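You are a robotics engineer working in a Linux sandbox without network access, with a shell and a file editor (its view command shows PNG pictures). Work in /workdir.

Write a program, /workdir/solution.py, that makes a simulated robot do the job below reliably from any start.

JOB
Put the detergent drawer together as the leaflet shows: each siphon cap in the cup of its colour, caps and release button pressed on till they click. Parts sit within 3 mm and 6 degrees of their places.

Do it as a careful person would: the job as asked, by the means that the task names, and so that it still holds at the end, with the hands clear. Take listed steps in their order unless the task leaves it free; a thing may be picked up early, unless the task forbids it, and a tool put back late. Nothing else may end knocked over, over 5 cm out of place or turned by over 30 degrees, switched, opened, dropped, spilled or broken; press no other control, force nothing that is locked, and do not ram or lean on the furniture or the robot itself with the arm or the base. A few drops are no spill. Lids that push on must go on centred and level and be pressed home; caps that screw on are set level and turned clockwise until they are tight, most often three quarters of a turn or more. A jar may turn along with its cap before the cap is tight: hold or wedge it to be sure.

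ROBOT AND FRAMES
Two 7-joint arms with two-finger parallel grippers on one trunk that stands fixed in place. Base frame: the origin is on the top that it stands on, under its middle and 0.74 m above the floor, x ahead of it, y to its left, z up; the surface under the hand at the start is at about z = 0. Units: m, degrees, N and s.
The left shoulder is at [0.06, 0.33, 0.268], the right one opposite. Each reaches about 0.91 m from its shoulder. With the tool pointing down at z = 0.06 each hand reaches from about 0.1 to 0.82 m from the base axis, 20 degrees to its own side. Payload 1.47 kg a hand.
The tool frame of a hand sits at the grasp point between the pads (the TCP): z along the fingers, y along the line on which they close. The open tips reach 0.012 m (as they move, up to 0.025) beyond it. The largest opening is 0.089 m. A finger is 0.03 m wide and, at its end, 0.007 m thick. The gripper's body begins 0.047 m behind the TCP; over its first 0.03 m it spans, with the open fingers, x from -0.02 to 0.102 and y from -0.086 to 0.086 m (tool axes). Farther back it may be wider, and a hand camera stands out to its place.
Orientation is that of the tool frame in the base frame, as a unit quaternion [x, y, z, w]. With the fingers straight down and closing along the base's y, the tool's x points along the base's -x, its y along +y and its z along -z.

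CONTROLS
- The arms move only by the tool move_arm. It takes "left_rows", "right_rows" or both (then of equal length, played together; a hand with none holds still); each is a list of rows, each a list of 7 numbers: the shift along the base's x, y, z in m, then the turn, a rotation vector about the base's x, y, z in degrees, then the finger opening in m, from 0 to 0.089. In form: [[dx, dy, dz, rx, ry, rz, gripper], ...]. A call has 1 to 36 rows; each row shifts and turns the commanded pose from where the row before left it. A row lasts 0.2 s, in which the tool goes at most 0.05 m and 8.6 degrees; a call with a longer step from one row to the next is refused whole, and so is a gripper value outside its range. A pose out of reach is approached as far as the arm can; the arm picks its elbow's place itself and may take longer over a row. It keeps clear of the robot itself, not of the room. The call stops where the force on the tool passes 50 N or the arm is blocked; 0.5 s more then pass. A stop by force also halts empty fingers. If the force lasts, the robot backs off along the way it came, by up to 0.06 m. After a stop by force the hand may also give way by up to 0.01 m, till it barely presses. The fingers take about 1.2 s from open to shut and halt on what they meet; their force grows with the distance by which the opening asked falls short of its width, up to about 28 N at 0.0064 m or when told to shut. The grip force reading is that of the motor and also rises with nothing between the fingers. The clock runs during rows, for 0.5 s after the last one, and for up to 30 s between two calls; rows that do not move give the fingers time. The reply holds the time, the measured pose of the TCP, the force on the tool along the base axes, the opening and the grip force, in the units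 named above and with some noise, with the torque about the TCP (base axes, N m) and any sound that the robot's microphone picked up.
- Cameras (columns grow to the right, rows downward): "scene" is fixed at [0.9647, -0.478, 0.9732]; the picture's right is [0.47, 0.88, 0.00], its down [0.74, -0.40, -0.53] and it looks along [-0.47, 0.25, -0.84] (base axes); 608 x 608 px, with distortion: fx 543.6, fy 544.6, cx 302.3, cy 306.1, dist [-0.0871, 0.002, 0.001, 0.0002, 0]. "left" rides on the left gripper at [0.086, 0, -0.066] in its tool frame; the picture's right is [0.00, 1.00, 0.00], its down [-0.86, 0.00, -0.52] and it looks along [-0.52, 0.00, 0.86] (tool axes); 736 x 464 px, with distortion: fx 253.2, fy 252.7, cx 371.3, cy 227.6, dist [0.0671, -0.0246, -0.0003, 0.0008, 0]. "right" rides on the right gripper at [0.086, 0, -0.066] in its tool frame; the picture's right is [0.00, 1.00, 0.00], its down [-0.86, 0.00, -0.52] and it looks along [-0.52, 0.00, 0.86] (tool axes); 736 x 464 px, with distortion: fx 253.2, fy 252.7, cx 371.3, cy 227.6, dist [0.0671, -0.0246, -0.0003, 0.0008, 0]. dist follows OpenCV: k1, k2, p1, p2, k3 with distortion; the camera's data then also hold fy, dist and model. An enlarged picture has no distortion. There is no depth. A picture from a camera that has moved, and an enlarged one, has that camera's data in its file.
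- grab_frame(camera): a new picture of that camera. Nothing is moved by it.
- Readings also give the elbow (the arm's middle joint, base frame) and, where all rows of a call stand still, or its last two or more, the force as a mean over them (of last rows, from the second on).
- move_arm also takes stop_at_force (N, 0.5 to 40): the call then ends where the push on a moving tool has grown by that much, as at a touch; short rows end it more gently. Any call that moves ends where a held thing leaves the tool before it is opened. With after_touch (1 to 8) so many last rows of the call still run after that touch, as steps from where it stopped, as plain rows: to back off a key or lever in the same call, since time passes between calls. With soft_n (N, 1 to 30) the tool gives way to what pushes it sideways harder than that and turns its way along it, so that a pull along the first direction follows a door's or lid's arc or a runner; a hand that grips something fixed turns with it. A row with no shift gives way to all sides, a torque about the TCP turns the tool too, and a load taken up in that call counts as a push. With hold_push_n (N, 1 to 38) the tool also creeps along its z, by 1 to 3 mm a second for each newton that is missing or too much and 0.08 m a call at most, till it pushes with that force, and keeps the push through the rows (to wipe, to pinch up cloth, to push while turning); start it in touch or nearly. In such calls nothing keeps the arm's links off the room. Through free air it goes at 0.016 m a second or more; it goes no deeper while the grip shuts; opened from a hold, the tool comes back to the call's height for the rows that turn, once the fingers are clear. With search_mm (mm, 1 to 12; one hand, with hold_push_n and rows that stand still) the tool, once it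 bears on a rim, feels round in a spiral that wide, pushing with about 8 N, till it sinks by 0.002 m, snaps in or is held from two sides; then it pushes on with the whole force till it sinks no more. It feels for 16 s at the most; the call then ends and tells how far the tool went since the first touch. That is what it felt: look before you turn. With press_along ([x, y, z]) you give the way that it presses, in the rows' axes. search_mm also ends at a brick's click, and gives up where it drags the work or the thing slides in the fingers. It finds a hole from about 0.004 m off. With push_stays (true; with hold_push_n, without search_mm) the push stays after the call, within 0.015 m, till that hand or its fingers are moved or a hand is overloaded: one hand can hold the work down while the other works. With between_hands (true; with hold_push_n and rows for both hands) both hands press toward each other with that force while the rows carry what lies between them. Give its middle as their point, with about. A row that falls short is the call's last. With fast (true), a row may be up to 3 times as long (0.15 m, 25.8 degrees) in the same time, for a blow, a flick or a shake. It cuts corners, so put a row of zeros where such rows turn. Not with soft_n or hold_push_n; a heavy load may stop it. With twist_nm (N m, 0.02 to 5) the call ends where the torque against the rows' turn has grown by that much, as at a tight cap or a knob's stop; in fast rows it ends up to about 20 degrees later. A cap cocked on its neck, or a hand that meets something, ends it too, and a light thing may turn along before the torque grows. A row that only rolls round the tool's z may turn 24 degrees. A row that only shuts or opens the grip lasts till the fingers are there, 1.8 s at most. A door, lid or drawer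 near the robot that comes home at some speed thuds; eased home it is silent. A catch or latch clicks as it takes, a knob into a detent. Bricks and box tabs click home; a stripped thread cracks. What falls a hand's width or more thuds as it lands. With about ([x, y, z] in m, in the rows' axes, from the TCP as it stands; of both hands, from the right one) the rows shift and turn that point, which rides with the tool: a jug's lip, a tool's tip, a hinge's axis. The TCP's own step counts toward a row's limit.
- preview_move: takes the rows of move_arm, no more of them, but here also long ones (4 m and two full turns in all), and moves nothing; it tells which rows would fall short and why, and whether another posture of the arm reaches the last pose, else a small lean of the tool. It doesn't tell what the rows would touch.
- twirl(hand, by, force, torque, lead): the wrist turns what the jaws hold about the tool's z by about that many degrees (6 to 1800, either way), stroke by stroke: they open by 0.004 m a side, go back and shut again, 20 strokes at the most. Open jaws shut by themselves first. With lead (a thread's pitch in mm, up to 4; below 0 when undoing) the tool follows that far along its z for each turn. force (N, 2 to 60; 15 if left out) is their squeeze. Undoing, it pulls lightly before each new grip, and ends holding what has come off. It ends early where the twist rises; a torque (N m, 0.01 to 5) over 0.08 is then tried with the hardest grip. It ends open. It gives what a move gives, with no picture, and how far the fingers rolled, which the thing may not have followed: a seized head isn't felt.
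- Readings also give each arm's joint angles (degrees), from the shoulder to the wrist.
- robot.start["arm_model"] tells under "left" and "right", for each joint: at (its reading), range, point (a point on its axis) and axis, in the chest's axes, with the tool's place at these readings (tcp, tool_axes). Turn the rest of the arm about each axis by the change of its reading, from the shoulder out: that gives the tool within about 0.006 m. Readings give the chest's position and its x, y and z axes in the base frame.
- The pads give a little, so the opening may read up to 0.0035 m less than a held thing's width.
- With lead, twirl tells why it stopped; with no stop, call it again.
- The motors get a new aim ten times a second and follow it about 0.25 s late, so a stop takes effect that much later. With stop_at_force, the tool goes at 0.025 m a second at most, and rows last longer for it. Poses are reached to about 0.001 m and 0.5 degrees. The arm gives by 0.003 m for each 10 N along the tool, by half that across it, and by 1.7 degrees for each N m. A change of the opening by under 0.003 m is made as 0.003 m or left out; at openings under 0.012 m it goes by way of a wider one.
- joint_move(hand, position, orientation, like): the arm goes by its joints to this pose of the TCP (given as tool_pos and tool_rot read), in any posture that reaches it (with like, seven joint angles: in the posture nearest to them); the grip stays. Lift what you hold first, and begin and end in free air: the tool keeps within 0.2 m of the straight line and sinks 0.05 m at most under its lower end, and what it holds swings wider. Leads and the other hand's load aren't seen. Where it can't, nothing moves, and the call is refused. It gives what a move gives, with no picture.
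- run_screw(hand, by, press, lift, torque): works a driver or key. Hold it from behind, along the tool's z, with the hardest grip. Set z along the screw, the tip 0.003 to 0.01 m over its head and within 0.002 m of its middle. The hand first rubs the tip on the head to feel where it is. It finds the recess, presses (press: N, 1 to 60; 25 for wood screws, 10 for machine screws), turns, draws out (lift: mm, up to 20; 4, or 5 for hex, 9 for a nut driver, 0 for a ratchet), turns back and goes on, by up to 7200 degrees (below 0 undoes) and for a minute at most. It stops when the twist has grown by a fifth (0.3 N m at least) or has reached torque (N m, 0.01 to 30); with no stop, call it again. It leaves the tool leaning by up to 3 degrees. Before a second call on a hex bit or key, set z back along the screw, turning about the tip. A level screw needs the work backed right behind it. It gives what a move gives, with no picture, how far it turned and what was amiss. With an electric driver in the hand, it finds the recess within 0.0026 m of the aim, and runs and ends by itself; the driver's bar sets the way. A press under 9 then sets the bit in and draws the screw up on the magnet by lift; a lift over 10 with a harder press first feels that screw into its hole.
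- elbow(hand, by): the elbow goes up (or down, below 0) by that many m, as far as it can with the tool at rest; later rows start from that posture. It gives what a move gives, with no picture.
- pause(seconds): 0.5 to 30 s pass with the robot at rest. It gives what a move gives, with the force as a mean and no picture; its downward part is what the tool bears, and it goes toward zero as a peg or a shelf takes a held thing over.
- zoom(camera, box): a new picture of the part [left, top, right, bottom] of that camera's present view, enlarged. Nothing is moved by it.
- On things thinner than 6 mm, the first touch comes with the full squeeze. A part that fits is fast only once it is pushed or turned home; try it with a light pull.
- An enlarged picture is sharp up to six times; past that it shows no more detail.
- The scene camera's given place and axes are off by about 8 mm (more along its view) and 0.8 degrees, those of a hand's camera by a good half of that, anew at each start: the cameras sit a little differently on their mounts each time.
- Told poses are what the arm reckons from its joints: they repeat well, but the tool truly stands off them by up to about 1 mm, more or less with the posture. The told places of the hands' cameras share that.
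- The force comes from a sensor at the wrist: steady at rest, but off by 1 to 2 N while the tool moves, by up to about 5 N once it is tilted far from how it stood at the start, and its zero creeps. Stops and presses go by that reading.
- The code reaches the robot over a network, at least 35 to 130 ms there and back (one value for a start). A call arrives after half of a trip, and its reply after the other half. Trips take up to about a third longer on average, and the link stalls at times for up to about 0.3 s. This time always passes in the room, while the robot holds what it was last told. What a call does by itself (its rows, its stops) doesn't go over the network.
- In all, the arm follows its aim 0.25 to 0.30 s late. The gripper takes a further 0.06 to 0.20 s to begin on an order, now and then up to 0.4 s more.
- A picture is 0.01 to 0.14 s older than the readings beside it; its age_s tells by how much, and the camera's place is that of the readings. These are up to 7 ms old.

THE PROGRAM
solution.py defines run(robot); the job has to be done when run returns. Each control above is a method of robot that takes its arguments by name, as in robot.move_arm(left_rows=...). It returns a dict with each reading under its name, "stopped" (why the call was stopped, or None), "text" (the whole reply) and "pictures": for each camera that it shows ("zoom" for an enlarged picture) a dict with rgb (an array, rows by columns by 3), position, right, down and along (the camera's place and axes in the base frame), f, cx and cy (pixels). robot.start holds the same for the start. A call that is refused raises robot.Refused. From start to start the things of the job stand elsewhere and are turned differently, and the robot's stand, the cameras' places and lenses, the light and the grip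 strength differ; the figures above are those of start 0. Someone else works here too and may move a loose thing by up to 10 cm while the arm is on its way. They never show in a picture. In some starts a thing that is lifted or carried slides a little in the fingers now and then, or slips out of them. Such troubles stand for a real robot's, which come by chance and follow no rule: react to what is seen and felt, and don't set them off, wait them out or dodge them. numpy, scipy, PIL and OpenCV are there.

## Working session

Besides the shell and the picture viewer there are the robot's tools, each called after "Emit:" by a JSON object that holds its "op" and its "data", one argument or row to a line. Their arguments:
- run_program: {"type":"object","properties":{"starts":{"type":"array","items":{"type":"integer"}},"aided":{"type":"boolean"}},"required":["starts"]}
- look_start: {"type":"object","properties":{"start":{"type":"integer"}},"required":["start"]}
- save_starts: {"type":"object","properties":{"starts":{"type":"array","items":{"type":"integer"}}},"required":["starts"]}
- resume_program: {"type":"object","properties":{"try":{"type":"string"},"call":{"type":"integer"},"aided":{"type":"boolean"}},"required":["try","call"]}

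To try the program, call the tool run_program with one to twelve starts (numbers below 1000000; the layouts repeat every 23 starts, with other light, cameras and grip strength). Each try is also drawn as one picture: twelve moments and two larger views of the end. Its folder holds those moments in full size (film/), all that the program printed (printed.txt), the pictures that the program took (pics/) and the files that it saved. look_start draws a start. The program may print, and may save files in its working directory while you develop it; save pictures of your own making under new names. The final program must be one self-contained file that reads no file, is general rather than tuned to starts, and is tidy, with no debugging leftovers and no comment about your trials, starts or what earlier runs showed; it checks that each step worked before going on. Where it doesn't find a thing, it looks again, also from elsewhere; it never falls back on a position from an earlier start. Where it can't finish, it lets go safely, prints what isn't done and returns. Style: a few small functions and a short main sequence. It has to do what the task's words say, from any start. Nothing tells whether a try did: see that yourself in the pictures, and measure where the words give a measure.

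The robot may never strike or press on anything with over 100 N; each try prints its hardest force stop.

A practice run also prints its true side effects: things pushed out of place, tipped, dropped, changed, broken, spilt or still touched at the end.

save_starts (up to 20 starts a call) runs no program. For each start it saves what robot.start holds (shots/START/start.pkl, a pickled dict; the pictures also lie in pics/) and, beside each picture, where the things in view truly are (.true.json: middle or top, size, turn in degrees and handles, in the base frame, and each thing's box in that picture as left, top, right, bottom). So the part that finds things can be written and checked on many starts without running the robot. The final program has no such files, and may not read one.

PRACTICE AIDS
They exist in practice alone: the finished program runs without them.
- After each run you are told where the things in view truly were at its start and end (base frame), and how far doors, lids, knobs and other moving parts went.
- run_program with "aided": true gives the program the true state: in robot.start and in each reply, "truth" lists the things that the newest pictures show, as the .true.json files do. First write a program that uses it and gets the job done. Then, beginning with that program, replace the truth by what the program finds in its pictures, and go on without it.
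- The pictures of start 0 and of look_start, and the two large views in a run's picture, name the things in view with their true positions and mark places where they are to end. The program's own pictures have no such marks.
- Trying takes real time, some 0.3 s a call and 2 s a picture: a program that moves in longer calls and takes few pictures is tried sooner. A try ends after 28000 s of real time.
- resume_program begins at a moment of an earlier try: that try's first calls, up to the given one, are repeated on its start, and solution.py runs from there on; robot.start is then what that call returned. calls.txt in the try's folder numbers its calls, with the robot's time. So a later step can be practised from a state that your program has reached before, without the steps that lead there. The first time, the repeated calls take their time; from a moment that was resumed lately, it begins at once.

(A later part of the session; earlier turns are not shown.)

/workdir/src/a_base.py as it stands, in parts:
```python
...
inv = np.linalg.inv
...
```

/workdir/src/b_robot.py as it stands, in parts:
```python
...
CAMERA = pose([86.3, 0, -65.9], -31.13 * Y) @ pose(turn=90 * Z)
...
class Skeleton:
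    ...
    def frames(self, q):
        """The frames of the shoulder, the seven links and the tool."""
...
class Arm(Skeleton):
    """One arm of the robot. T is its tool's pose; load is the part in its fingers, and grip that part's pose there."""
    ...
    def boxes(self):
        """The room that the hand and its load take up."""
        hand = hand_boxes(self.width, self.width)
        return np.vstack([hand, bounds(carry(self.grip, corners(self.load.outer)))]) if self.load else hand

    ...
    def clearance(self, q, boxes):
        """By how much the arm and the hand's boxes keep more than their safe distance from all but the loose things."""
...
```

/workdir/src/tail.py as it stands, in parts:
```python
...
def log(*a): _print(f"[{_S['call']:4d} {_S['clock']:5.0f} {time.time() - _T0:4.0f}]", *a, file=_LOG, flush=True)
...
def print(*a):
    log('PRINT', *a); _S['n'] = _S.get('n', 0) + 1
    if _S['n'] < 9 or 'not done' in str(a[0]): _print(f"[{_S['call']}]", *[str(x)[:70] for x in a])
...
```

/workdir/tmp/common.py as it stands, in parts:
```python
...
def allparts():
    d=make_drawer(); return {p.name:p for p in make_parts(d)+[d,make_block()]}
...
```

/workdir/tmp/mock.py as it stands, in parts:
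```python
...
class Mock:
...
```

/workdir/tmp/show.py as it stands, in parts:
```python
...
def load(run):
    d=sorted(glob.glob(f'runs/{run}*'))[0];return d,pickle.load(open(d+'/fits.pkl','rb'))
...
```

```bash
cd /workdir && python3 - <<'EOF'
import pickle,numpy as np
d=pickle.load(open('runs/027_start125/fits.pkl','rb'))['views']
print([(v['call'],v['truth']['leaflet']['centre'][0]) for n,v in sorted(d.items()) if 'leaflet' in v['truth'] and v['call']>380])
EOF
W=170 tmp/lg 027_start125 543 562; grep -n "FENCE" -A1 runs/027_start125/log.txt | cut -c1-100;  W=110 tmp/lg 027_start125 420 452 | grep -v "rec \|IDENT\|fit "
```

```text
[(382, 0.549), (386, 0.549), (387, 0.549), (408, 0.549), (409, 0.549), (411, 0.549), (548, 0.581), (549, 0.581), (551, 0.581), (552, 0.581), (555, 0.581), (557, 0.581), (564, 0.581), (567, 0.581), (574, 0.581), (576, 0.581), (578, 0.581), (581, 0.581), (584, 0.581), (588, 0.581), (592, 0.581), (594, 0.581), (603, 0.581), (604, 0.581), (621, 0.594), (627, 0.594), (628, 0.594), (644, 0.594), (646, 0.594), (648, 0.594), (650, 0.594), (652, 0.594), (654, 0.594), (656, 0.594), (658, 0.594), (661, 0.594), (663, 0.594), (664, 0.594), (666, 0.594), (668, 0.594), (670, 0.594), (671, 0.594), (672, 0.594), (675, 0.594), (679, 0.594), (682, 0.594), (684, 0.594)]
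[543 898 2760] joint_move r dq1.8 q[65 -36 -1 135 5 100 -26] -> p [132. -129.2 300.5] F [0.1 -0.2 -0.1] w11.5 g28.2 
[544 899 2764] joint_move r dq1.7 q[102 -52 10 149 14 102 -28] -> p [-42.8 -212.8 262.7] F [-0.1 -0.1 -0.3] w11.5 g27.7 
[544 899 2765] IDENTIFY ['drawer'] [-41.2 -300. 18.]
[545 899 2767] rec drawer nothing
[545 899 2767] FACE [462.5 -382.8 18.] 260
[546 906 2789] joint_move r dq2.5 q[76 -41 -6 145 6 96 -9] -> p [91.6 -143.9 259.9] F [-0.1 -0.1 -0.2] w11.5 g28.0 
[547 909 2797] joint_move r dq2.4 q[25 -16 -29 123 -8 72 45] -> p [459.8 -383. 278.1] F [-0.1 -0.1 -0.3] w11.5 g27.8 
[547 909 2797] IDENTIFY ['drawer'] [462.5 -382.8 18.]
[548 909 2800] rec drawer q0.47 e-103 c[348.4 -344.2 23.1] yaw139.2 z[-0.0, -0.0, 1.0] ERR[-15.6 17.8 0.1] yaw139.0 tilt0
[548 909 2800] IDENTIFY ['drawer'] [412.8 -337.8 18.]
[549 909 2803] rec drawer q0.79 e1376 c[366.3 -360.1 23.3] yaw139.2 z[0.0, -0.0, 1.0] ERR[2.3 1.9 0.3] yaw139.0 tilt0
[549 909 2803] INSERT front
[550 914 2815] joint_move r dq2.8 q[-5 -2 -2 132 0 51 124] -> p [488.8 -384.1 159.9] F [-0.2 -0.2 0.1] w11.5 g27.6 
[550 914 2815] LINE_UP front [0. 0. 50.]
[551 914 2818] fit drawer q0.70 e1186 c[366.5 -361.5 22.4] yaw139.2 z[-0.01, -0.0, 1.0] d[0.2 -1.4 -0.9] r[-0.1 -0.4 0.1] ERR[2.5 -0.5 -0.6] yaw139.0 tilt0
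[551 914 2818] fit drawer q0.70 e1205 c[366.7 -361.7 22.6] yaw139.2 z[-0.0, -0.0, 1.0] d[0.4 -1.6 -0.7] r[-0.2 -0.3 0.1] ERR[2.7 -0.7 -0.4] yaw139.0 tilt0
[552 914 2820] fit front q0.35 e-135 c[450.9 -432.5 119.7] yaw137.6 z[-0.03, -0.0, 1.0] d[1.1 -1.1 -0.1] r[-0. -1.7 -1.7] ERR[-14.1 -19.5 42.7] yaw139.0 tilt42
[552 914 2821] fit front q0.57 e45 c[445.5 -434.1 94.6] yaw136.2 z[-0.24, -0.16, 0.96] d[-4.4 -2.7 -25.3] r[9.3 -13.8 -2.6] ERR[-19.5 -21.1 17.6] yaw139.0 tilt42
[552 914 2821] fit front q0.52 e12 c[439.8 -437.2 88.2] yaw137.3 z[0.05, -0.07, 1.0] d[-10. -5.8 -31.6] r[3.8 3. -2.] ERR[-25.2 -24.2 11.2] yaw139.0 tilt42
[552 914 2821] -> False 90.7 [0.8 -2. 90.6]
[552 914 2821] SET_DOWN
[553 922 2850] joint_move r dq0.2 q[14 -14 43 133 -2 66 114] -> p [278.4 -39.4 190.6] F [-0.1 -0.6 0.1] w11.5 g27.8 
[554 923 2854] joint_move r dq10.3 q[23 3 51 127 -3 51 106] LIKE[33. 3. 40. 126. -3. 51. 106.] -> p [193.1 105.3 158.6] F [-0.4 -0.6 -0.1] w11.5 g28.2 
[555 923 2856] fit front q0.26 e-216 c[250.7 73.5 119.4] yaw-120.0 z[-0.02, -0.02, 1.0] d[-0.8 -1.5 -0.1] r[0.9 -1.1 0.2] ERR[23.7 -17.5 45.4] yaw-120.0 tilt43
[555 923 2856] fit front q0.41 e-78 c[248.6 77. 90.5] yaw-122.0 z[0.07, -0.06, 1.0] d[-3. 2. -29.] r[3.3 4.3 -1.8] ERR[21.6 -14. 16.5] yaw-120.0 tilt43
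[555 923 2856] fit front q0.37 e-100 c[254.5 74.7 86.1] yaw-123.3 z[-0.03, -0.05, 1.0] d[3. -0.4 -33.4] r[2.9 -1.3 -3.2] ERR[27.5 -16.3 12.1] yaw-120.0 tilt43
[556 925 2861] mv r n4 d[-1.5 -0.1 -50.4] r[-0.1 0.2 0.2] o0.0 -> p [191.9 106.1 109.9] F [-0.4 0.1 2.7] w11.5 g27.9 
[557 925 2862] fit front q0.47 e-28 c[247.3 73.4 69.5] yaw-121.5 z[0.08, -0.03, 1.0] d[-2. -1.5 -0.5] r[2. 4.6 -1.6] ERR[2.3 -1.6 23.5] yaw-120.0 tilt15
[557 925 2862] fit front q0.78 e239 c[248.1 76.6 48.8] yaw-120.1 z[0.23, -0.15, 0.96] d[-1.2 1.7 -21.3] r[8.9 13.3 -0.] ERR[3.1 1.6 2.8] yaw-120.0 tilt15
[557 925 2862] fit front q0.77 e223 c[248.1 76.1 45.1] yaw-119.6 z[0.17, -0.1, 0.98] d[-1.2 1.1 -24.9] r[5.9 9.7 0.4] ERR[3.1 1.1 -0.9] yaw-120.0 tilt15
[558 926 2866] mv r n3 d[-9.9 6.2 -35.8] r[-8.7 -13.1 -0.] o0.0 -> p [182.4 113. 74.6] F [-0.7 -1. 3.2] w11.5 g27.7 
[559 927 2869] mv r n7 d[0. 0. -6.] o0.0 saf=2 -> p [182.4 112.7 74.7] F [0.1 -0.5 1.2] w11.5 g27.5 stopped in row 2 (right hand): force by as much as was asked; the comm
[560 929 2873] mv r n1 d[0. 0. 0.] o19.5 -> p [181.6 112.4 74.6] F [-0.1 -0.3 1.] w19.6 g0.0 
[561 930 2875] mv r n4 d[0. 0. 44.6] o19.5 -> p [180.8 112. 118.7] F [0. -0.4 0.7] w19.6 g0.2 
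[562 932 2878] mv r n1 d[0. 0. 0.] o89.0 -> p [180.5 112.4 118.5] F [-0.1 -0.5 0.9] w88.8 g0.0 
[562 932 2879] PICK_UP
[562 932 2879] APPROACH
12:[  10     5   28] FENCE
13-[  10     5   28]   -> [ 490.2 -226.3    0. ] -35.52990250866581
--
47:[  25    42  128] FENCE
48-[  25    42  128]   -> [ 497.8 -222.4    0.5] -34.333996994510734
[420 654 1921] FACE [-82.5 -239.7 18.] 260
[421 660 1941] joint_move r dq4.0 q[69 -19 5 108 -5 83 -49] -> p [191.4 53.4 407.3] F [-0.2 0. -0.2] w11.5 g28
[422 662 1947] joint_move r dq1.4 q[116 -49 -9 133 -7 108 -10] -> p [42.7 -157.4 352.2] F [0. 0.3 -0.2] w11.5 
[423 663 1951] joint_move r dq4.1 q[144 -66 3 154 2 92 10] -> p [-84.6 -241.4 277.7] F [0. 0.1 0.] w11.5 g28.0
[424 663 1954] FACE [377.4 -570.3 18.] 260
[425 669 1975] joint_move r dq3.9 q[96 -43 -6 150 3 90 42] -> p [36.1 -143.9 233.6] F [-0.1 0. -0.2] w11.5 g27
[426 671 1981] joint_move r dq1.4 q[46 -31 -17 138 -3 81 74] -> p [310.9 -192.4 259.5] F [-0.1 0.1 -0.5] w11.5
[427 673 1986] joint_move r dq1.9 q[-4 -18 -30 125 -9 71 106] -> p [375.2 -573. 278.2] F [-0.2 0.2 -0.2] w11.5
[429 673 1991] FACE [134.7 -255.4 18.] 260
[430 676 2000] joint_move r dq1.4 q[40 -40 -3 144 1 96 83] -> p [209.3 -212.8 262.] F [-0.3 0.3 -0.8] w11.5 g2
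[431 676 2003] LOOK_ROUND drawer 1
[431 676 2003] FACE [366.4 -361.5 0.] 330 13.9
[432 680 2011] joint_move r dq2.1 q[25 -37 -22 130 -13 85 8] -> p [363.7 -362.9 330.] F [-0.3 0.4 -0.2] w11.5 
[433 680 2013] FACE [366.4 -361.5 0.] 330 239.8
[434 683 2023] joint_move r dq2.7 q[-9 -34 2 131 1 83 128] -> p [363.9 -363.2 330.5] F [-0.3 -0.4 0.] w11.5 g2
[436 683 2026] FACE [-40.7 -300.8 18.] 260 -44.8
[437 687 2036] joint_move r dq1.4 q[-72 -41 -11 138 -8 92 11] -> p [61.8 -567.9 298.4] F [0. 0.2 -0.5] w11.5 g
[438 690 2045] joint_move r dq4.4 q[-134 -48 -23 145 -17 101 -102] -> p [-120. -346.2 262.9] F [0. -0.1 -0.4] 
[439 690 2047] FACE [113.7 23.9 18.] 260 43.9
[440 694 2056] joint_move r dq0.8 q[-44 -38 3 138 -2 87 -39] -> p [245.1 -505.6 292.1] F [0.3 0.2 -0.6] w11.5 
[441 697 2064] joint_move r dq0.7 q[2 -33 15 135 5 80 -7] -> p [344.6 -228.2 289.] F [-0.3 -0.1 -0.4] w11.5 g2
[442 699 2070] joint_move r dq0.7 q[47 -27 29 131 13 74 24] -> p [112.6 22.6 277.7] F [0.1 0.3 -0.4] w11.5 g27
[443 699 2073] FACE [390.8 -679.7 18.] 260 135.1
[444 705 2089] joint_move r dq1.7 q[23 -20 14 127 18 75 58] -> p [319.4 -59.9 287.8] F [-0.3 0.5 -0.4] w11.5 g
[445 707 2094] joint_move r dq1.8 q[-12 -10 -3 120 19 73 104] -> p [478.4 -371.5 284.3] F [0. 0.2 -0.5] w11.5 
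[446 709 2101] joint_move r dq10.5 q[-39 0 -28 113 21 71 151] LIKE[-49. -0. -17. 113. 21. 71. 151.] -> p [312.
[447 709 2103] LOOK_ROUND drawer 2
[447 709 2103] FACE [325.9 -505.9 0.] 330 254.3
[448 713 2112] joint_move r dq0.3 q[-27 -31 -5 129 -3 83 60] -> p [324.7 -505.1 329.9] F [-0.4 0.1 -0.7] w11.5
[449 713 2114] FACE [236.3 -436.1 0.] 330 209.8
[450 716 2121] joint_move r dq1.2 q[-32 -55 0 142 0 94 103] -> p [233.4 -436.2 329.8] F [0. 0.1 -0.4] w11.5 g2
[452 716 2124] PRINT front: not found: drawer
[452 716 2124] RECOVER
[452 716 2124] FACE [-37.1 -306.2 18.] 260
```

```bash
cd /workdir && ls runs/027_start125/film | tr '\n' ' '; grep "zoom scene" runs/027_start125/log.txt | cut -c1-50; python3 - <<'EOF'
import cv2,glob,numpy as np,re
L=[l for l in open('runs/027_start125/log.txt') if 'zoom scene' in l]
pics=sorted(glob.glob('runs/027_start125/pics/*.png'))
print(pics[:5],len(pics))
EOF
cat tmp/show.py
```

```text
00_0s.png 01_46s.png 02_88s.png 03_138s.png 04_196s.png 05_276s.png 06_385s.png 07_537s.png 08_697s.png 09_866s.png 10_1035s.png 11_1185s.png [  10     5   20]  zoom scene pic 7 [  0   0 608 6
[  54    98  296]  zoom scene pic 28 [  0   0 608 
[ 417   646 1899]  zoom scene pic 151 [  0   0 608
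[ 436   683 2026]  zoom scene pic 159 [  0   0 608
[ 452   716 2124]  zoom scene pic 165 [  0   0 608
[ 460   730 2169]  zoom scene pic 169 [  0   0 608
[ 476   763 2276]  zoom scene pic 176 [  0   0 608
[ 498   802 2412]  zoom scene pic 186 [  0   0 608
[ 509   826 2504]  zoom scene pic 191 [  0   0 608
[ 526   860 2627]  zoom scene pic 199 [  0   0 608
[ 542   891 2738]  zoom scene pic 207 [  0   0 608
[ 619  1052 3224]  zoom scene pic 232 [  0   0 608
[ 642  1104 3424]  zoom scene pic 241 [  0   0 608
['runs/027_start125/pics/000_left.png', 'runs/027_start125/pics/000_right.png', 'runs/027_start125/pics/000_scene.png', 'runs/027_start125/pics/002_zoom.png', 'runs/027_start125/pics/003_zoom.png'] 264
# show.py RUN pic[,pic...] : fits of these pictures, drawn over them
from common import *
def load(run):
    d=sorted(glob.glob(f'runs/{run}*'))[0];return d,pickle.load(open(d+'/fits.pkl','rb'))
def get_view(d,F,n):
    v=F['views'][n];files=sorted(glob.glob(d+'/pics/*_zoom.png'));rgb=cv2.imread(files[n-1])[...,::-1]
    T=v['told'];view=View(dict(position=T[:3,3]/1000,right=T[:3,0],down=T[:3,1],along=T[:3,2],f=v['f'],cx=v['mid'][0],cy=v['mid'][1],rgb=rgb),inv(T)@v['T'],v['cast'])
    view.clear=np.unpackbits(v['clear'])[:rgb.shape[0]*rgb.shape[1]].reshape(rgb.shape[:2])>0;view.raw=rgb;view.truth=v['truth'];return view
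def context(f,P):
    for n,T in f['others'].items(): P[n].T=T
    t=P[f['name']];t.T=f['own'];t.riders=[P[r] for r in f['riders']];return t,[P[n] for n in f['others']]
if __name__=='__main__':
    d,F=load(sys.argv[1]);P=allparts();ims=[]
    for n in map(int,sys.argv[2].split(',')):
        if n not in F['views']: ims.append(cv2.imread(sorted(glob.glob(d+'/pics/*_zoom.png'))[n-1])[...,::-1]);continue
        v=get_view(d,F,n);im=np.ascontiguousarray(v.raw.copy());best={}
        if len(sys.argv)>3: im[~v.clear]=im[~v.clear]//2+np.array([40,0,40],'u1')
        for f in F['fits']:
            if f['pic']==n and f['name'] in P and (f['name'] not in best or f['out'][2]>best[f['name']]['out'][2]): best[f['name']]=f
        for k,(name,f) in enumerate(best.items()):
            t,o=context(f,P);overlay(v,t,f['out'][0],im,[(255,0,255),(255,255,0),(0,255,255)][k%3],o);cv2.putText(im,f"{n} {name} {f['out'][1]:.2f}",(5,20+20*k),0,.6,(255,255,0),2)
        ims.append(im)
    ims=[cv2.resize(np.ascontiguousarray(i),(736,464)) for i in ims]+[np.zeros((464,736,3),'u1')]*(len(ims)%2 if len(ims)>1 else 0)
    cv2.imwrite('tmp/v.png',(np.vstack([np.hstack(ims[k:k+2]) for k in range(0,len(ims),2)]))[...,::-1])
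```

```bash
cd /workdir && python3 - <<'EOF'
import cv2,glob,numpy as np
f=sorted(glob.glob('runs/027_start125/pics/*_zoom.png'))
ims=[]
for n in (151,159,165,169,176,186,191,199):
    im=cv2.imread(f[n-1])[20:440,150:608];im=cv2.resize(im,(380,348));cv2.putText(im,str(n),(5,20),0,.7,(0,255,255),2);ims.append(im)
cv2.imwrite('tmp/v.png',np.vstack([np.hstack(ims[:4]),np.hstack(ims[4:])]))
EOF
```

```text
(no output)
```

View /workdir/tmp/v.png

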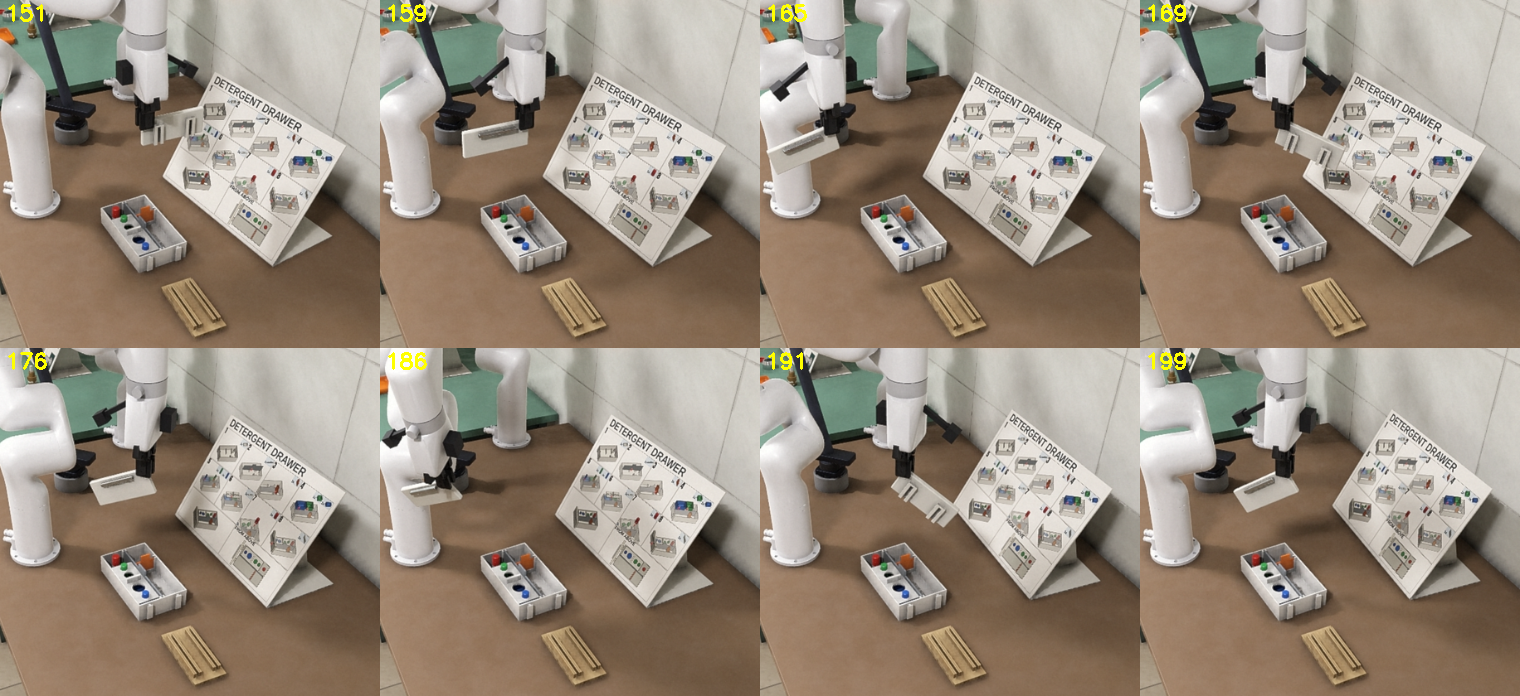

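```bash
cd /workdir && cat tmp/r1.py | head -30; cat > tmp/q1.py <<'EOF'
from mock import *
import re
run,a,z=sys.argv[1],int(sys.argv[2]),int(sys.argv[3])
st=sorted(glob.glob(f'runs/{run}/state_*.pkl'),key=lambda s:int(re.findall(r'\d+',s)[-1]))[-1]
S=pickle.load(open(st,'rb'))['bench']
R=Mock(0);A=Arm(R,S['side']);O=Arm(R,'left' if S['side']=='right' else 'right');A.other=O;A.room=S['arm']['room']
O.q=np.array([104.11,-30.11,32.67,114.49,15.72,91.47,-106.45]);O.T=O.frames(O.q)[0,8]
P=allparts();A.load=P['front'];A.width=11.5
F=pickle.load(open(f'runs/{run}/fits.pkl','rb'));f=[f for f in F['fits'] if f['name']=='front' and F['views'][f['pic']]['call']==409][0]
A.grip=inv(F['views'][f['pic']]['told']@inv(CAMERA))@f['out'][0]
prev=None
for l in open(f'runs/{run}/log.txt'):
    m=re.match(r'\[\s*(\d+)\s+(\d+).*joint_move r dq\S+ q\[([^\]]*)\]',l)
    if m:
        q=np.array(m[3].split(),float)
        if a<=int(m[1])<=z:
            w=np.linspace(prev,q,30);A.clearance(w,A.boxes());print(m[1],m[2],q.astype(int),'leaflet gaps arm/hand',A.gaps[4].min().round(),A.gaps[5].min().round(),A.frames(q)[0,8,:3,3].round())
        prev=q
EOF
python3 tmp/q1.py 027_start125 460 476; python3 tmp/q1.py 027_start125 498 509
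```

```text
from mock import *
def restore(b,st):
    if st['side']!=b.arm.side: b.arm,b.idle=b.idle,b.arm
    vars(b).update(st['bench']);vars(b.arm).update(st['arm']);vars(b.idle).update(st['idle']);P={t.name:t for t in b.things}
    for n,(v,r) in st['things'].items(): vars(P[n]).update(v);P[n].riders=[P[x] for x in r]
    return P
if __name__=='__main__':
  for s,q,qpick in((0,[-2,-42,38,148,-146,-57,30],None),(14,[42,-15,-31,134,71,-4,-95],None),(3,[69,-28,-35,124,81,-2,6],None)):
    st=pickle.load(open(sorted(glob.glob(f'runs/016_start{s}/state_*.pkl'))[0],'rb'))['bench']
    R=Mock(s);b=MB(R);P=restore(b,st);arm=b.arm;part=P['divider']
    l=[x for x in open(f'runs/016_start{s}/log.txt') if 'joint_move '+b.idle.side[0] in x][-1];b.idle.q=np.array(l.split('q[')[1].split(']')[0].split(),float)
    l=[x for x in open(f'runs/016_start{s}/log.txt') if 'joint_move '+b.arm.side[0] in x]
    print(*[x[:110] for x in l[-5:]],sep='\n')
    arm.q=np.array(q,float);arm.T=arm.frames(arm.q)[0,8];arm.width=32;arm.load=part;arm.grip=inv(pose(67*Z)@DOWN@pose(turn=90*Z))
    pl=Planner(b,part);goal=pl.best_seating()[0];print(s,'goal',goal.round())
    qs=np.linspace(arm.q,goal,7);arm.clearance(qs,arm.boxes());print(arm.gaps[:4].astype(int));print(arm.frames(qs)[:,8,:3,3].round().T)
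461 736 [ 14 -21  26 118   3  75 -22] leaflet gaps arm/hand 205.0 11.0 [363. -59. 345.]
462 738 [ 24  -8  36 116   5  71 -32] leaflet gaps arm/hand 166.0 2.0 [266.  61. 275.]
464 746 [ 75 -37  12 144  -1  94 -23] leaflet gaps arm/hand 169.0 92.0 [  85. -133.  248.]
465 747 [102 -52  10 149  14 102 -28] leaflet gaps arm/hand 318.0 269.0 [ -44. -213.  265.]
467 754 [ 58 -37  -2 139   7  96  12] leaflet gaps arm/hand 242.0 134.0 [ 152. -136.  282.]
468 756 [ 18 -20 -18 126   3  84  46] leaflet gaps arm/hand 213.0 80.0 [ 392. -313.  281.]
469 757 [-15  -4 -41 112  -2  71  80] leaflet gaps arm/hand 280.0 205.0 [ 312. -717.  278.]
472 760 [  0 -34  -5 131  -3  83  87] leaflet gaps arm/hand 320.0 281.0 [ 363. -367.  328.]
474 763 [-48 -40  29 130  18  87 154] leaflet gaps arm/hand 309.0 276.0 [ 364. -363.  327.]
499 805 [-136  -48  -22  145  -15  101   77] leaflet gaps arm/hand 310.0 377.0 [-117. -350.  263.]
501 811 [-65 -21 -12 116 -12  95   7] leaflet gaps arm/hand 310.0 494.0 [  80. -660.  350.]
502 814 [ -6   5  10  87  -8  88 -63] leaflet gaps arm/hand 274.0 80.0 [ 560. -331.  376.]
503 817 [  63   28    3   72   -2   81 -114] leaflet gaps arm/hand 161.0 -8.0 [317. 219. 271.]
505 821 [  38  -41  -30  130  -19   87 -165] leaflet gaps arm/hand 182.0 7.0 [ 365. -359.  328.]
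507 826 [ -6 -34   0 131   0  83  -6] leaflet gaps arm/hand 327.0 179.0 [ 363. -362.  328.]
```

```bash
cd /workdir && grep "zoom" runs/027_start125/log.txt | awk -F'[][ ]+' '$2>=408 && $2<=411' | cut -c1-60; python3 tmp/show.py 027_start125 146,148; python3 - <<'EOF'
import re,glob,numpy as np
for d in sorted(glob.glob('runs/02[67]_*')):
    cur=None;low={}
    for l in open(d+'/log.txt'):
        if 'FIT_PART' in l: cur=l.split('FIT_PART')[1].strip()
        m=re.search(r'\[\s*(\d+).*fit drawer q(\S+) e(\S+)',l)
        if m and cur: low.setdefault((cur,m[1]),[]).append(float(m[2]))
    w=sorted((max(v),k[0]) for k,v in low.items())[:3];print(d[5:],w)
EOF
```

```text
[ 408   635 1860]  zoom right pic 146 [359   0 736 238]
[ 409   635 1863]  zoom right pic 147 [ 81   0 653 361]
[ 411   638 1869]  zoom right pic 148 [323   0 736 260]
026_start11 [(0.81, 'green cup'), (0.83, 'button'), (0.83, 'button')]
026_start12 [(0.73, 'cover'), (0.77, 'green cap'), (0.8, 'blue cup')]
026_start2 []
026_start21 [(0.72, 'green cup'), (0.75, 'button'), (0.76, 'button')]
026_start4 [(0.7, 'front'), (0.7, 'front'), (0.73, 'front')]
026_start5 [(0.77, 'flap'), (0.79, 'cover'), (0.79, 'flap')]
026_start8 [(0.79, 'front'), (0.8, 'front'), (0.82, 'button')]
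026_start9 [(0.74, 'button'), (0.75, 'button'), (0.75, 'front')]
027_start116 [(0.77, 'button'), (0.78, 'green cap'), (0.78, 'green cap')]
027_start118 [(0.7, 'blue cap'), (0.71, 'green cap'), (0.72, 'green cap')]
027_start122 [(0.77, 'blue cup'), (0.78, 'blue cap'), (0.78, 'green cup')]
027_start125 [(0.58, 'front'), (0.67, 'cover'), (0.68, 'front')]
027_start128 [(0.73, 'button'), (0.73, 'button'), (0.76, 'green cap')]
027_start129 [(0.7, 'front'), (0.72, 'front'), (0.72, 'front')]
027_start130 [(0.78, 'front'), (0.79, 'front'), (0.81, 'green cap')]
027_start131 [(0.81, 'button'), (0.83, 'cover'), (0.84, 'blue cap')]
027_start132 [(0.72, 'green cap'), (0.73, 'green cap'), (0.76, 'cover')]
027_start133 [(0.9, 'flap'), (0.91, 'flap'), (0.92, 'flap')]
027_start134 [(0.79, 'green cap'), (0.8, 'blue cap'), (0.8, 'blue cap')]
027_start135 [(0.88, 'blue cup'), (0.89, 'green cup'), (0.9, 'blue cup')]
```

View /workdir/tmp/v.png

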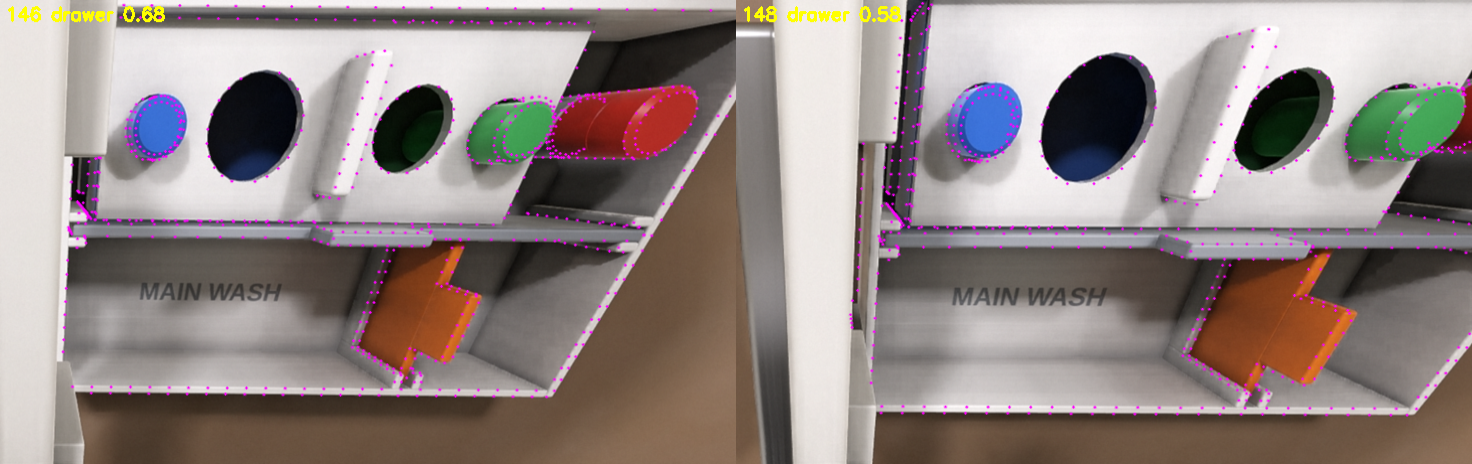

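```bash
cd /workdir && W=165 tmp/lg 027_start135 160 172; echo; W=165 tmp/lg 027_start132 276 310 | grep -v "fit \|rivals" | head -60
```

```text
[160 249 751] mv r n1 d[0. 0. 0.] o10.7 -> p [247.1 -450.6 61.4] F [-0.3 0.1 0.2] w10.7 g0.2 
[161 250 754] mv r n4 d[0. 0. 54.1] o10.7 -> p [246.8 -450.3 115.5] F [-0.3 0.3 0.] w10.7 g0.0 
[162 252 757] mv r n1 d[0. 0. 0.] o89.0 -> p [246.9 -450.3 115.3] F [-0.4 0.3 0.2] w88.8 g0.1 
[162 252 757] -> True 7.4 [-0.2 0.4 7.2]
[162 252 757] LOOK_AT_SEAT green cup
[163 252 759] fit drawer q0.91 e1954 c[274.7 -438.5 23.] yaw121.1 z[-0.0, -0.0, 1.0] d[-0. -0.3 -0.] ERR[1.7 -1.5 -0.] yaw121.0 tilt0
[163 252 759] fit drawer q0.91 e1952 c[274.7 -438.5 23.] yaw121.1 z[-0.0, -0.0, 1.0] d[-0. -0.3 0.] ERR[1.7 -1.5 -0.] yaw121.0 tilt0
[164 252 761] fit green cup q0.91 e257 c[235.6 -430. 20.] yaw121.1 z[0.01, 0.0, 1.0] d[0.3 0.1 0.] r[-0.5 0.7 0.] ERR[1.6 -2. -0.] yaw121.0 tilt0
[164 252 761] fit green cup q0.92 e256 c[235.5 -430.2 20.2] yaw121.1 z[0.01, 0.01, 1.0] d[0.4 0.1 -7.] r[-0.5 1. 0.4] ERR[1.5 -2.2 0.2] yaw121.0 tilt0
[164 252 761] fit green cup q0.92 e256 c[235.5 -430.2 20.2] yaw121.1 z[0.01, 0.01, 1.0] d[0.4 0.1 -7.] r[-0.5 1. 0.4] ERR[1.5 -2.2 0.2] yaw121.0 tilt0
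[164 252 761] -> True 0.7 [-0.1 -0.3 0.]
[164 252 761] FIT_PART blue cap
[164 252 762] PICK_UP
[164 252 762] APPROACH
[165 259 780] joint_move r dq0.4 q[20 -24 -18 152 -2 70 84] -> p [299.1 -309.9 145.2] F [-0.3 0.4 -0.1] w88.8 g0.1 
[166 261 784] joint_move r dq1.0 q[41 5 0 132 28 81 28] -> p [211.2 -49.8 133.9] F [0.1 0.3 -0.1] w88.8 g0.0 
[166 261 784] LOOK blue cap
[166 261 784] IDENTIFY ['blue cap'] [196.2 -52.3 8.1]
[167 261 786] rec blue cap nothing
[167 261 786] fit blue cap q0.00 e-1000 c[196.2 -52.3 8.1] yaw179.7 z[1.0, -0.0, 0.0] d[0. 0. 0.] ERR[2.2 -1.3 0.1] yaw179.0 tilt90
[167 261 786] fit blue cap q0.00 e-1000 c[196.2 -52.3 8.1] yaw179.7 z[1.0, -0.0, 0.0] d[0. 0. 0.] ERR[2.2 -1.3 0.1] yaw179.0 tilt90
[167 261 786] PRINT blue cap: the blue cap is not where it was
[167 261 786] RECOVER
[167 261 786] FACE [196.2 -52.3 18.] 260
[168 263 789] joint_move r dq1.4 q[46 -34 15 139 8 75 56] -> p [194.4 -50.4 278.2] F [-0.3 0. -0.2] w88.8 g0.1 
[168 263 789] IDENTIFY ['blue cap'] [196.2 -52.3 18.]
[169 263 791] rec blue cap q0.99 e143 c[196.2 -52.4 8.2] yaw179.5 z[1.0, -0.0, 0.0] ERR[2.2 -1.4 0.2] yaw179.0 tilt90
[169 263 791] PICK_UP
[169 263 791] APPROACH
[170 269 803] joint_move r dq7.1 q[41 6 0 132 28 81 27] -> p [211.5 -50.7 135.3] F [0.1 0.3 -0.2] w88.8 g0.0 
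[170 269 804] LOOK blue cap
[170 269 804] IDENTIFY ['blue cap'] [196.2 -52.4 8.2]
[171 269 806] rec blue cap nothing
[171 269 806] fit blue cap q0.00 e-1000 c[196.2 -52.4 8.2] yaw179.5 z[1.0, -0.0, 0.0] d[0. 0. 0.] ERR[2.2 -1.4 0.2] yaw179.0 tilt90
[171 269 806] fit blue cap q0.00 e-1000 c[196.2 -52.4 8.2] yaw179.5 z[1.0, -0.0, 0.0] d[0. 0. 0.] ERR[2.2 -1.4 0.2] yaw179.0 tilt90
[171 269 806] PRINT blue cap: the blue cap is not where it was
[171 269 806] RECOVER
[171 269 806] FACE [196.2 -52.4 18.] 260
[172 272 810] joint_move r dq1.4 q[46 -34 14 138 8 75 56] -> p [194.9 -50.6 278.5] F [-0.3 0. -0.4] w88.8 g0.0 
[172 272 810] IDENTIFY ['blue cap'] [196.2 -52.4 18.]

[276 452 1294] joint_move r dq23.7 q[-61 -65 -15 125 -35 104 31] LIKE[-37. -71. -16. 123. -44. 118. 45.] -> p [-70.5 -531.1 455.9] F [-0.9 -1.2 0.8] w88.8 g0.0 
[277 454 1297] joint_move r dq25.8 q[-76 -70 -24 118 -40 112 38] LIKE[-50. -79. -19. 114. -50. 130. 54.] -> p [-191. -424.4 460.5] F [-0.6 -1.3 0.5] w88.8 g0.1 
[278 455 1300] joint_move r dq34.7 q[-74 -71 -44 109 -51 122 56] LIKE[-39. -93. -22. 103. -66. 156. 78.] -> p [-291.1 -331.8 379.6] F [0. -0.5 -0.3] w88.8 g0.1 
[279 456 1301] joint_move r dq36.6 q[-76 -69 -44 109 -50 121 54] LIKE[-39. -93. -22. 103. -66. 156. 78.] -> p [-290.5 -332.4 379.7] F [-0.5 -0.4 -0.5] w88.8 g0.0 
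[280 457 1303] joint_move r dq38.2 q[-77 -68 -45 110 -49 119 53] LIKE[-39. -93. -22. 103. -66. 156. 78.] -> p [-290.6 -332.1 379.7] F [-0.3 -0.6 -0.4] w88.8 g0.1 
[281 458 1304] joint_move r dq35.3 q[-74 -70 -44 109 -50 122 55] LIKE[-39. -93. -22. 103. -66. 156. 78.] -> p [-290.6 -332.3 380.] F [-0.1 -0.2 -0.3] w88.8 g0.1 
[282 458 1306] joint_move r dq36.4 q[-75 -69 -44 109 -50 121 54] LIKE[-39. -93. -22. 103. -66. 156. 78.] -> p [-290.5 -332.3 379.6] F [0. -0.3 -0.2] w88.8 g0.0 
[283 462 1311] joint_move r dq100.3 q[-141 -48 -21 127 -16 99 -68] LIKE[-40. -95. -17. 115. -42. 154. 12.] -> p [-190.2 -332.3 379.4] F [-0.1 -0.5 -0.3] w88.8 g0.1 
[283 462 1312] CALIBRATE
[283 462 1312] FACE [277.3 -452. 22.6] 170 30.2
[283 462 1312] RECOVER
[283 462 1312] PARK
[283 462 1312] PRINT cover: no way there
[283 462 1312] RECOVER
[283 462 1312] PICK_UP
[283 462 1312] APPROACH
[283 462 1313] FETCH
[283 462 1313] PARK
[284 466 1322] joint_move r dq2.1 q[-76 -29 -32 114 -15 91 -165] -> p [-115.3 -635.2 379.4] F [-0.2 -0.5 -0.3] w88.8 g0.1 
[284 466 1322] CALIBRATE
[284 466 1322] FACE [277.3 -452. 22.6] 170 30.2
[285 479 1353] joint_move l dq2.3 q[112 -32 12 101 22 128 79] -> p [-129.7 238.7 486.3] F [-0.3 0. 0.6] w88.8 g0.0 
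[286 479 1353] joint_move REFUSED it found no way there; nothing moved [127. -34. -13. 88. 26. 163. 88.]
[287 480 1356] joint_move l dq1.8 q[121 -34 -2 95 24 145 84] -> p [-55.3 284.4 536.3] F [-0.3 0. 0.2] w88.8 g0.1 
[288 480 1356] joint_move REFUSED it found no way there; nothing moved [127. -34. -13. 88. 26. 163. 88.]
[289 481 1358] joint_move l dq1.0 q[125 -34 -8 91 25 154 87] -> p [-13.1 304.3 559.4] F [-0.3 0.2 0.7] w88.8 g0.0 
[290 481 1358] joint_move REFUSED it found no way there; nothing moved [127. -34. -13. 88. 26. 163. 88.]
[291 482 1359] joint_move l dq1.4 q[124 -34 -10 89 25 159 86] -> p [8.5 313.5 569.6] F [-0.6 0.6 1.] w88.8 g0.1 
[292 487 1372] joint_move l dq4.5 q[99 -14 -13 77 18 125 81] -> p [14.1 38.1 545.2] F [-0.1 -0.2 0.5] w88.8 g0.2 
[293 488 1375] joint_move l dq1.0 q[83 6 -20 65 8 90 78] -> p [264. -158.2 538.6] F [0.2 -0.7 0.] w88.8 g0.1 
[294 490 1379] joint_move l dq1.2 q[74 49 -3 58 10 54 67] -> p [277.1 -395.1 182.6] F [0.2 -0.7 0.5] w88.8 g0.1 
[295 490 1382] FACE [277.3 -452. 22.6] 170 120.2
[296 496 1397] joint_move l dq1.1 q[73 43 -4 71 22 40 69] -> p [288.2 -396.5 190.8] F [0.3 -0.7 -0.8] w88.8 g0.1 
[297 498 1402] joint_move l dq0.4 q[77 33 -5 98 53 16 72] -> p [277.3 -344.5 153.3] F [0.3 -0.7 -1.3] w88.8 g0.2 
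[298 498 1405] FACE [277.3 -452. 22.6] 170 210.2
[299 504 1419] joint_move l dq0.9 q[74 46 -6 75 23 40 38] -> p [290.7 -370.5 121.2] F [0.4 -0.8 -0.5] w88.8 g0.1 
[300 505 1422] joint_move l dq0.8 q[74 49 -4 59 12 54 21] -> p [278.1 -394.8 181.7] F [0.1 -0.3 -0.5] w88.8 g0.0 
[301 505 1425] FACE [277.3 -452. 22.6] 170 300.2
[302 505 1428] mount [-1.4, -0.7, 3.94] [-0.21, 0.14, 0.0] [274.9 -456.4 -0.]
[302 505 1428] PICK_UP
[302 505 1428] APPROACH
[302 505 1429] RECOVER
[302 505 1429] PARK
[303 520 1474] joint_move l dq0.8 q[69 30 1 80 -15 59 44] -> p [333.8 -272.1 219.3] F [0.6 0. -0.1] w88.8 g0.1 
[304 522 1478] joint_move l dq0.4 q[64 11 4 103 -41 64 66] -> p [377.7 -139. 273.3] F [0.3 0.7 0.5] w88.8 g0.0 
[305 523 1481] joint_move l dq1.3 q[70 -18 19 103 -37 95 92] -> p [197.9 -35.8 480.3] F [1. 0.1 -0.4] w88.8 g0.1 
[306 525 1485] joint_move l dq17.3 q[91 -39 33 102 -37 133 129] LIKE[74. -47. 36. 103. -32. 126. 118.] -> p [38.2 192.9 560.4] F [1. 0.2 -0.6] w88.8 g0.1 
[307 527 1489] joint_move l dq5.2 q[92 -36 35 108 -9 112 144] -> p [-89.4 131.9 447.2] F [0.8 0. -0.3] w88.8 g0.1 
[308 528 1492] joint_move l dq4.2 q[100 -32 35 114 17 92 162] -> p [-243.3 154.7 379.3] F [-0.2 -0.2 0.3] w88.8 g0.0 
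[308 528 1492] PRINT cover: no way to take it
[308 528 1492] RECOVER
[308 528 1492] PICK_UP
[308 528 1492] APPROACH
[308 528 1492] FETCH
[308 528 1492] PARK
[309 530 1495] joint_move r dq0.7 q[-73 -30 -33 114 -16 91 -163] -> p [-115.2 -635.2 379.4] F [-0.2 -0.3 -0.5] w88.8 g0.0 
[309 530 1496] PICK_UP
[309 530 1496] APPROACH
[309 530 1496] RECOVER
[309 530 1496] PARK
```

```bash
cd /workdir && W=165 tmp/lg 027_start122 338 370 | grep -v "fit \|rivals" | head -60
```

```text
[338 550 1607] mv l n1 d[0. 0. 0.] o0.0 -> p [512.4 348.9 29.5] F [-0.5 -0.4 -0.1] w6.1 g27.3 
[339 552 1612] mv l n7 d[0. 0. 90.1] o0.0 -> p [513.2 349. 120.2] F [-0.5 -0.4 -0.3] w6.1 g26.4 
[340 552 1614] grasp w 6.0 cost 1.4 onward 1.3 lean 1.0
[340 552 1614] INSERT cover
[341 554 1618] joint_move l dq9.4 q[-37 -6 21 135 -38 17 -21] -> p [576.9 480.1 249.] F [-0.4 0.1 0.3] w0.0 g22.6 stopped (left hand): the held thing left the tool
[341 554 1618] PRINT cover: it has slipped out of the fingers
[341 554 1618] RECOVER
[342 556 1622] mv l n1 d[0. 0. 0.] o8.0 -> p [577.3 479.7 248.8] F [-0.4 -0.4 0.2] w8.0 g0.1 
[343 558 1626] mv l n1 d[0. 0. 0.] o89.0 -> p [577.3 479.8 248.7] F [-0.5 -0.3 0.4] w88.7 g0.1 
[343 558 1626] RUMMAGE cover [587.7 484.5 18.]
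[343 558 1626] FACE [587.7 484.5 18.] 155.2 -42.4
[344 560 1629] joint_move l dq0.4 q[-28 18 14 103 -5 59 -58] -> p [587.4 485. 172.8] F [-0.5 -0.2 -0.1] w88.7 g0.0 
[345 560 1631] FACE [587.7 484.5 18.] 155.2 77.6
[346 564 1638] joint_move l dq1.7 q[-15 18 -2 103 1 59 73] -> p [586.9 485.2 172.5] F [-0.3 -0.4 0.] w88.7 g0.0 
[347 564 1641] FACE [587.7 484.5 18.] 155.2 197.6
[348 567 1648] joint_move l dq1.3 q[-14 18 -3 104 1 59 163] -> p [586.9 484.5 172.9] F [-0.5 -0.4 -0.1] w88.7 g0.1 
[349 567 1669] UNEARTH [119, 120, 121] cpu17 cover q0.89 e1007 c[680. 508.6 9.1] yaw144.6 z[0.16, -0.1, -0.98] ERR[0. -0.4 0.1] yaw-35.0 tilt169
[349 567 1669] PICK_UP
[349 567 1669] APPROACH
[349 567 1669] FETCH
[349 567 1669] PARK
[350 587 1704] joint_move l dq0.7 q[-21 -36 -14 111 -21 100 124] -> p [230.2 577.1 457.7] F [-0.5 -0.4 0.4] w88.7 g0.0 
[351 590 1710] joint_move l dq27.6 q[-54 -75 -33 122 -39 124 62] LIKE[-27. -89. -25. 118. -44. 143. 86.] -> p [-157.3 455.2 379.6] F [-0.3 -0.3 0.] w88.7 g0.0 
[351 590 1710] CALIBRATE
[351 590 1710] FACE [276.2 413.5 22.5] 170 180.2
[352 600 1745] joint_move r dq3.3 q[114 -42 -1 100 4 87 -32] -> p [-68.9 -61.3 608.3] F [1.1 0.5 2.3] w88.7 g0.1 
[353 602 1748] joint_move r dq2.4 q[82 -15 -20 89 -30 76 -50] -> p [392.2 24.3 569.8] F [-0.1 1.9 -0.1] w88.7 g0.0 
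[354 604 1753] joint_move r dq2.7 q[72 39 -1 76 10 47 -69] -> p [274.2 356.9 182.3] F [0.8 0.4 0.9] w88.7 g0.2 
[355 604 1756] FACE [276.2 413.5 22.5] 170 270.2
[356 610 1772] joint_move r dq1.4 q[72 40 -5 77 8 44 -9] -> p [323. 337.9 159.3] F [0.6 0.3 0.7] w88.7 g0.1 
[357 613 1779] joint_move r dq1.6 q[75 39 -6 76 14 47 108] -> p [275. 356.2 182.7] F [0.5 0.5 0.9] w88.7 g0.2 
[358 613 1782] FACE [276.2 413.5 22.5] 170 360.2
[359 616 1787] joint_move r dq0.9 q[73 39 -3 76 12 47 64] -> p [274.1 356.8 183.3] F [0.9 0.3 0.6] w88.7 g0.0 
[360 616 1789] FACE [276.2 413.5 22.5] 170 450.2
[361 618 1794] joint_move r dq2.0 q[72 39 -1 76 10 46 21] -> p [273.5 357.3 181.9] F [0.7 0.4 0.7] w88.7 g0.1 
[362 618 1797] mount [9.29, -2.22, -0.19] [-0.4, 0.05, -0.19] [280.7 413.9 0.]
[362 618 1797] PICK_UP
[362 618 1797] APPROACH
[362 618 1797] RECOVER
[362 618 1797] PARK
[363 629 1823] joint_move r dq3.7 q[71 -8 -22 83 -7 92 -22] -> p [387.2 -12.9 501.4] F [0.7 0.2 -0.2] w88.7 g0.0 
[364 635 1835] joint_move r dq138.3 q[51 34 165 92 -76 135 18] LIKE[113. -47. 27. 99. -19. 87. -19.] -> p [-163.6 -153.6 637.9] F [0.3 2. 3.8] w88.7 g0.0 
[365 637 1839] joint_move r dq1.3 q[83 6 115 104 -46 122 5] -> p [-279.1 -239.2 396.2] F [-0.4 2.6 3.5] w88.7 g0.1 
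[366 639 1842] joint_move r dq2.1 q[114 -20 68 115 -16 109 -7] -> p [-219.4 -272.9 326.4] F [-0.8 2.6 1.9] w88.7 g0.1 
[367 640 1845] joint_move r dq2.4 q[128 -34 44 121 -1 103 -14] -> p [-202.3 -296. 339.3] F [0.2 1.1 0.5] w88.7 g0.1 
[368 642 1848] joint_move r dq3.4 q[144 -46 20 127 14 98 -20] -> p [-192.6 -328.2 379.7] F [1. -0.4 -0.4] w88.7 g0.1 
[368 642 1848] PRINT cover: no way to take it
[368 642 1848] RECOVER
[368 642 1848] PICK_UP
[368 642 1848] APPROACH
[368 642 1849] FETCH
[368 642 1849] PARK
[369 644 1852] joint_move l dq0.3 q[-45 -69 -44 109 -50 121 54] -> p [-243.5 505.2 379.5] F [-0.3 -0.3 -0.2] w88.7 g0.0 
[369 644 1852] PICK_UP
[369 644 1852] APPROACH
[369 644 1852] RECOVER
[369 644 1852] PARK
[370 645 1855] joint_move r dq3.5 q[144 -46 20 127 14 98 -20] -> p [-192.7 -328.2 379.7] F [0.9 -0.4 -0.7] w88.7 g0.1 
[370 645 1855] PRINT cover: no way to take it
[370 645 1855] RECOVER
```

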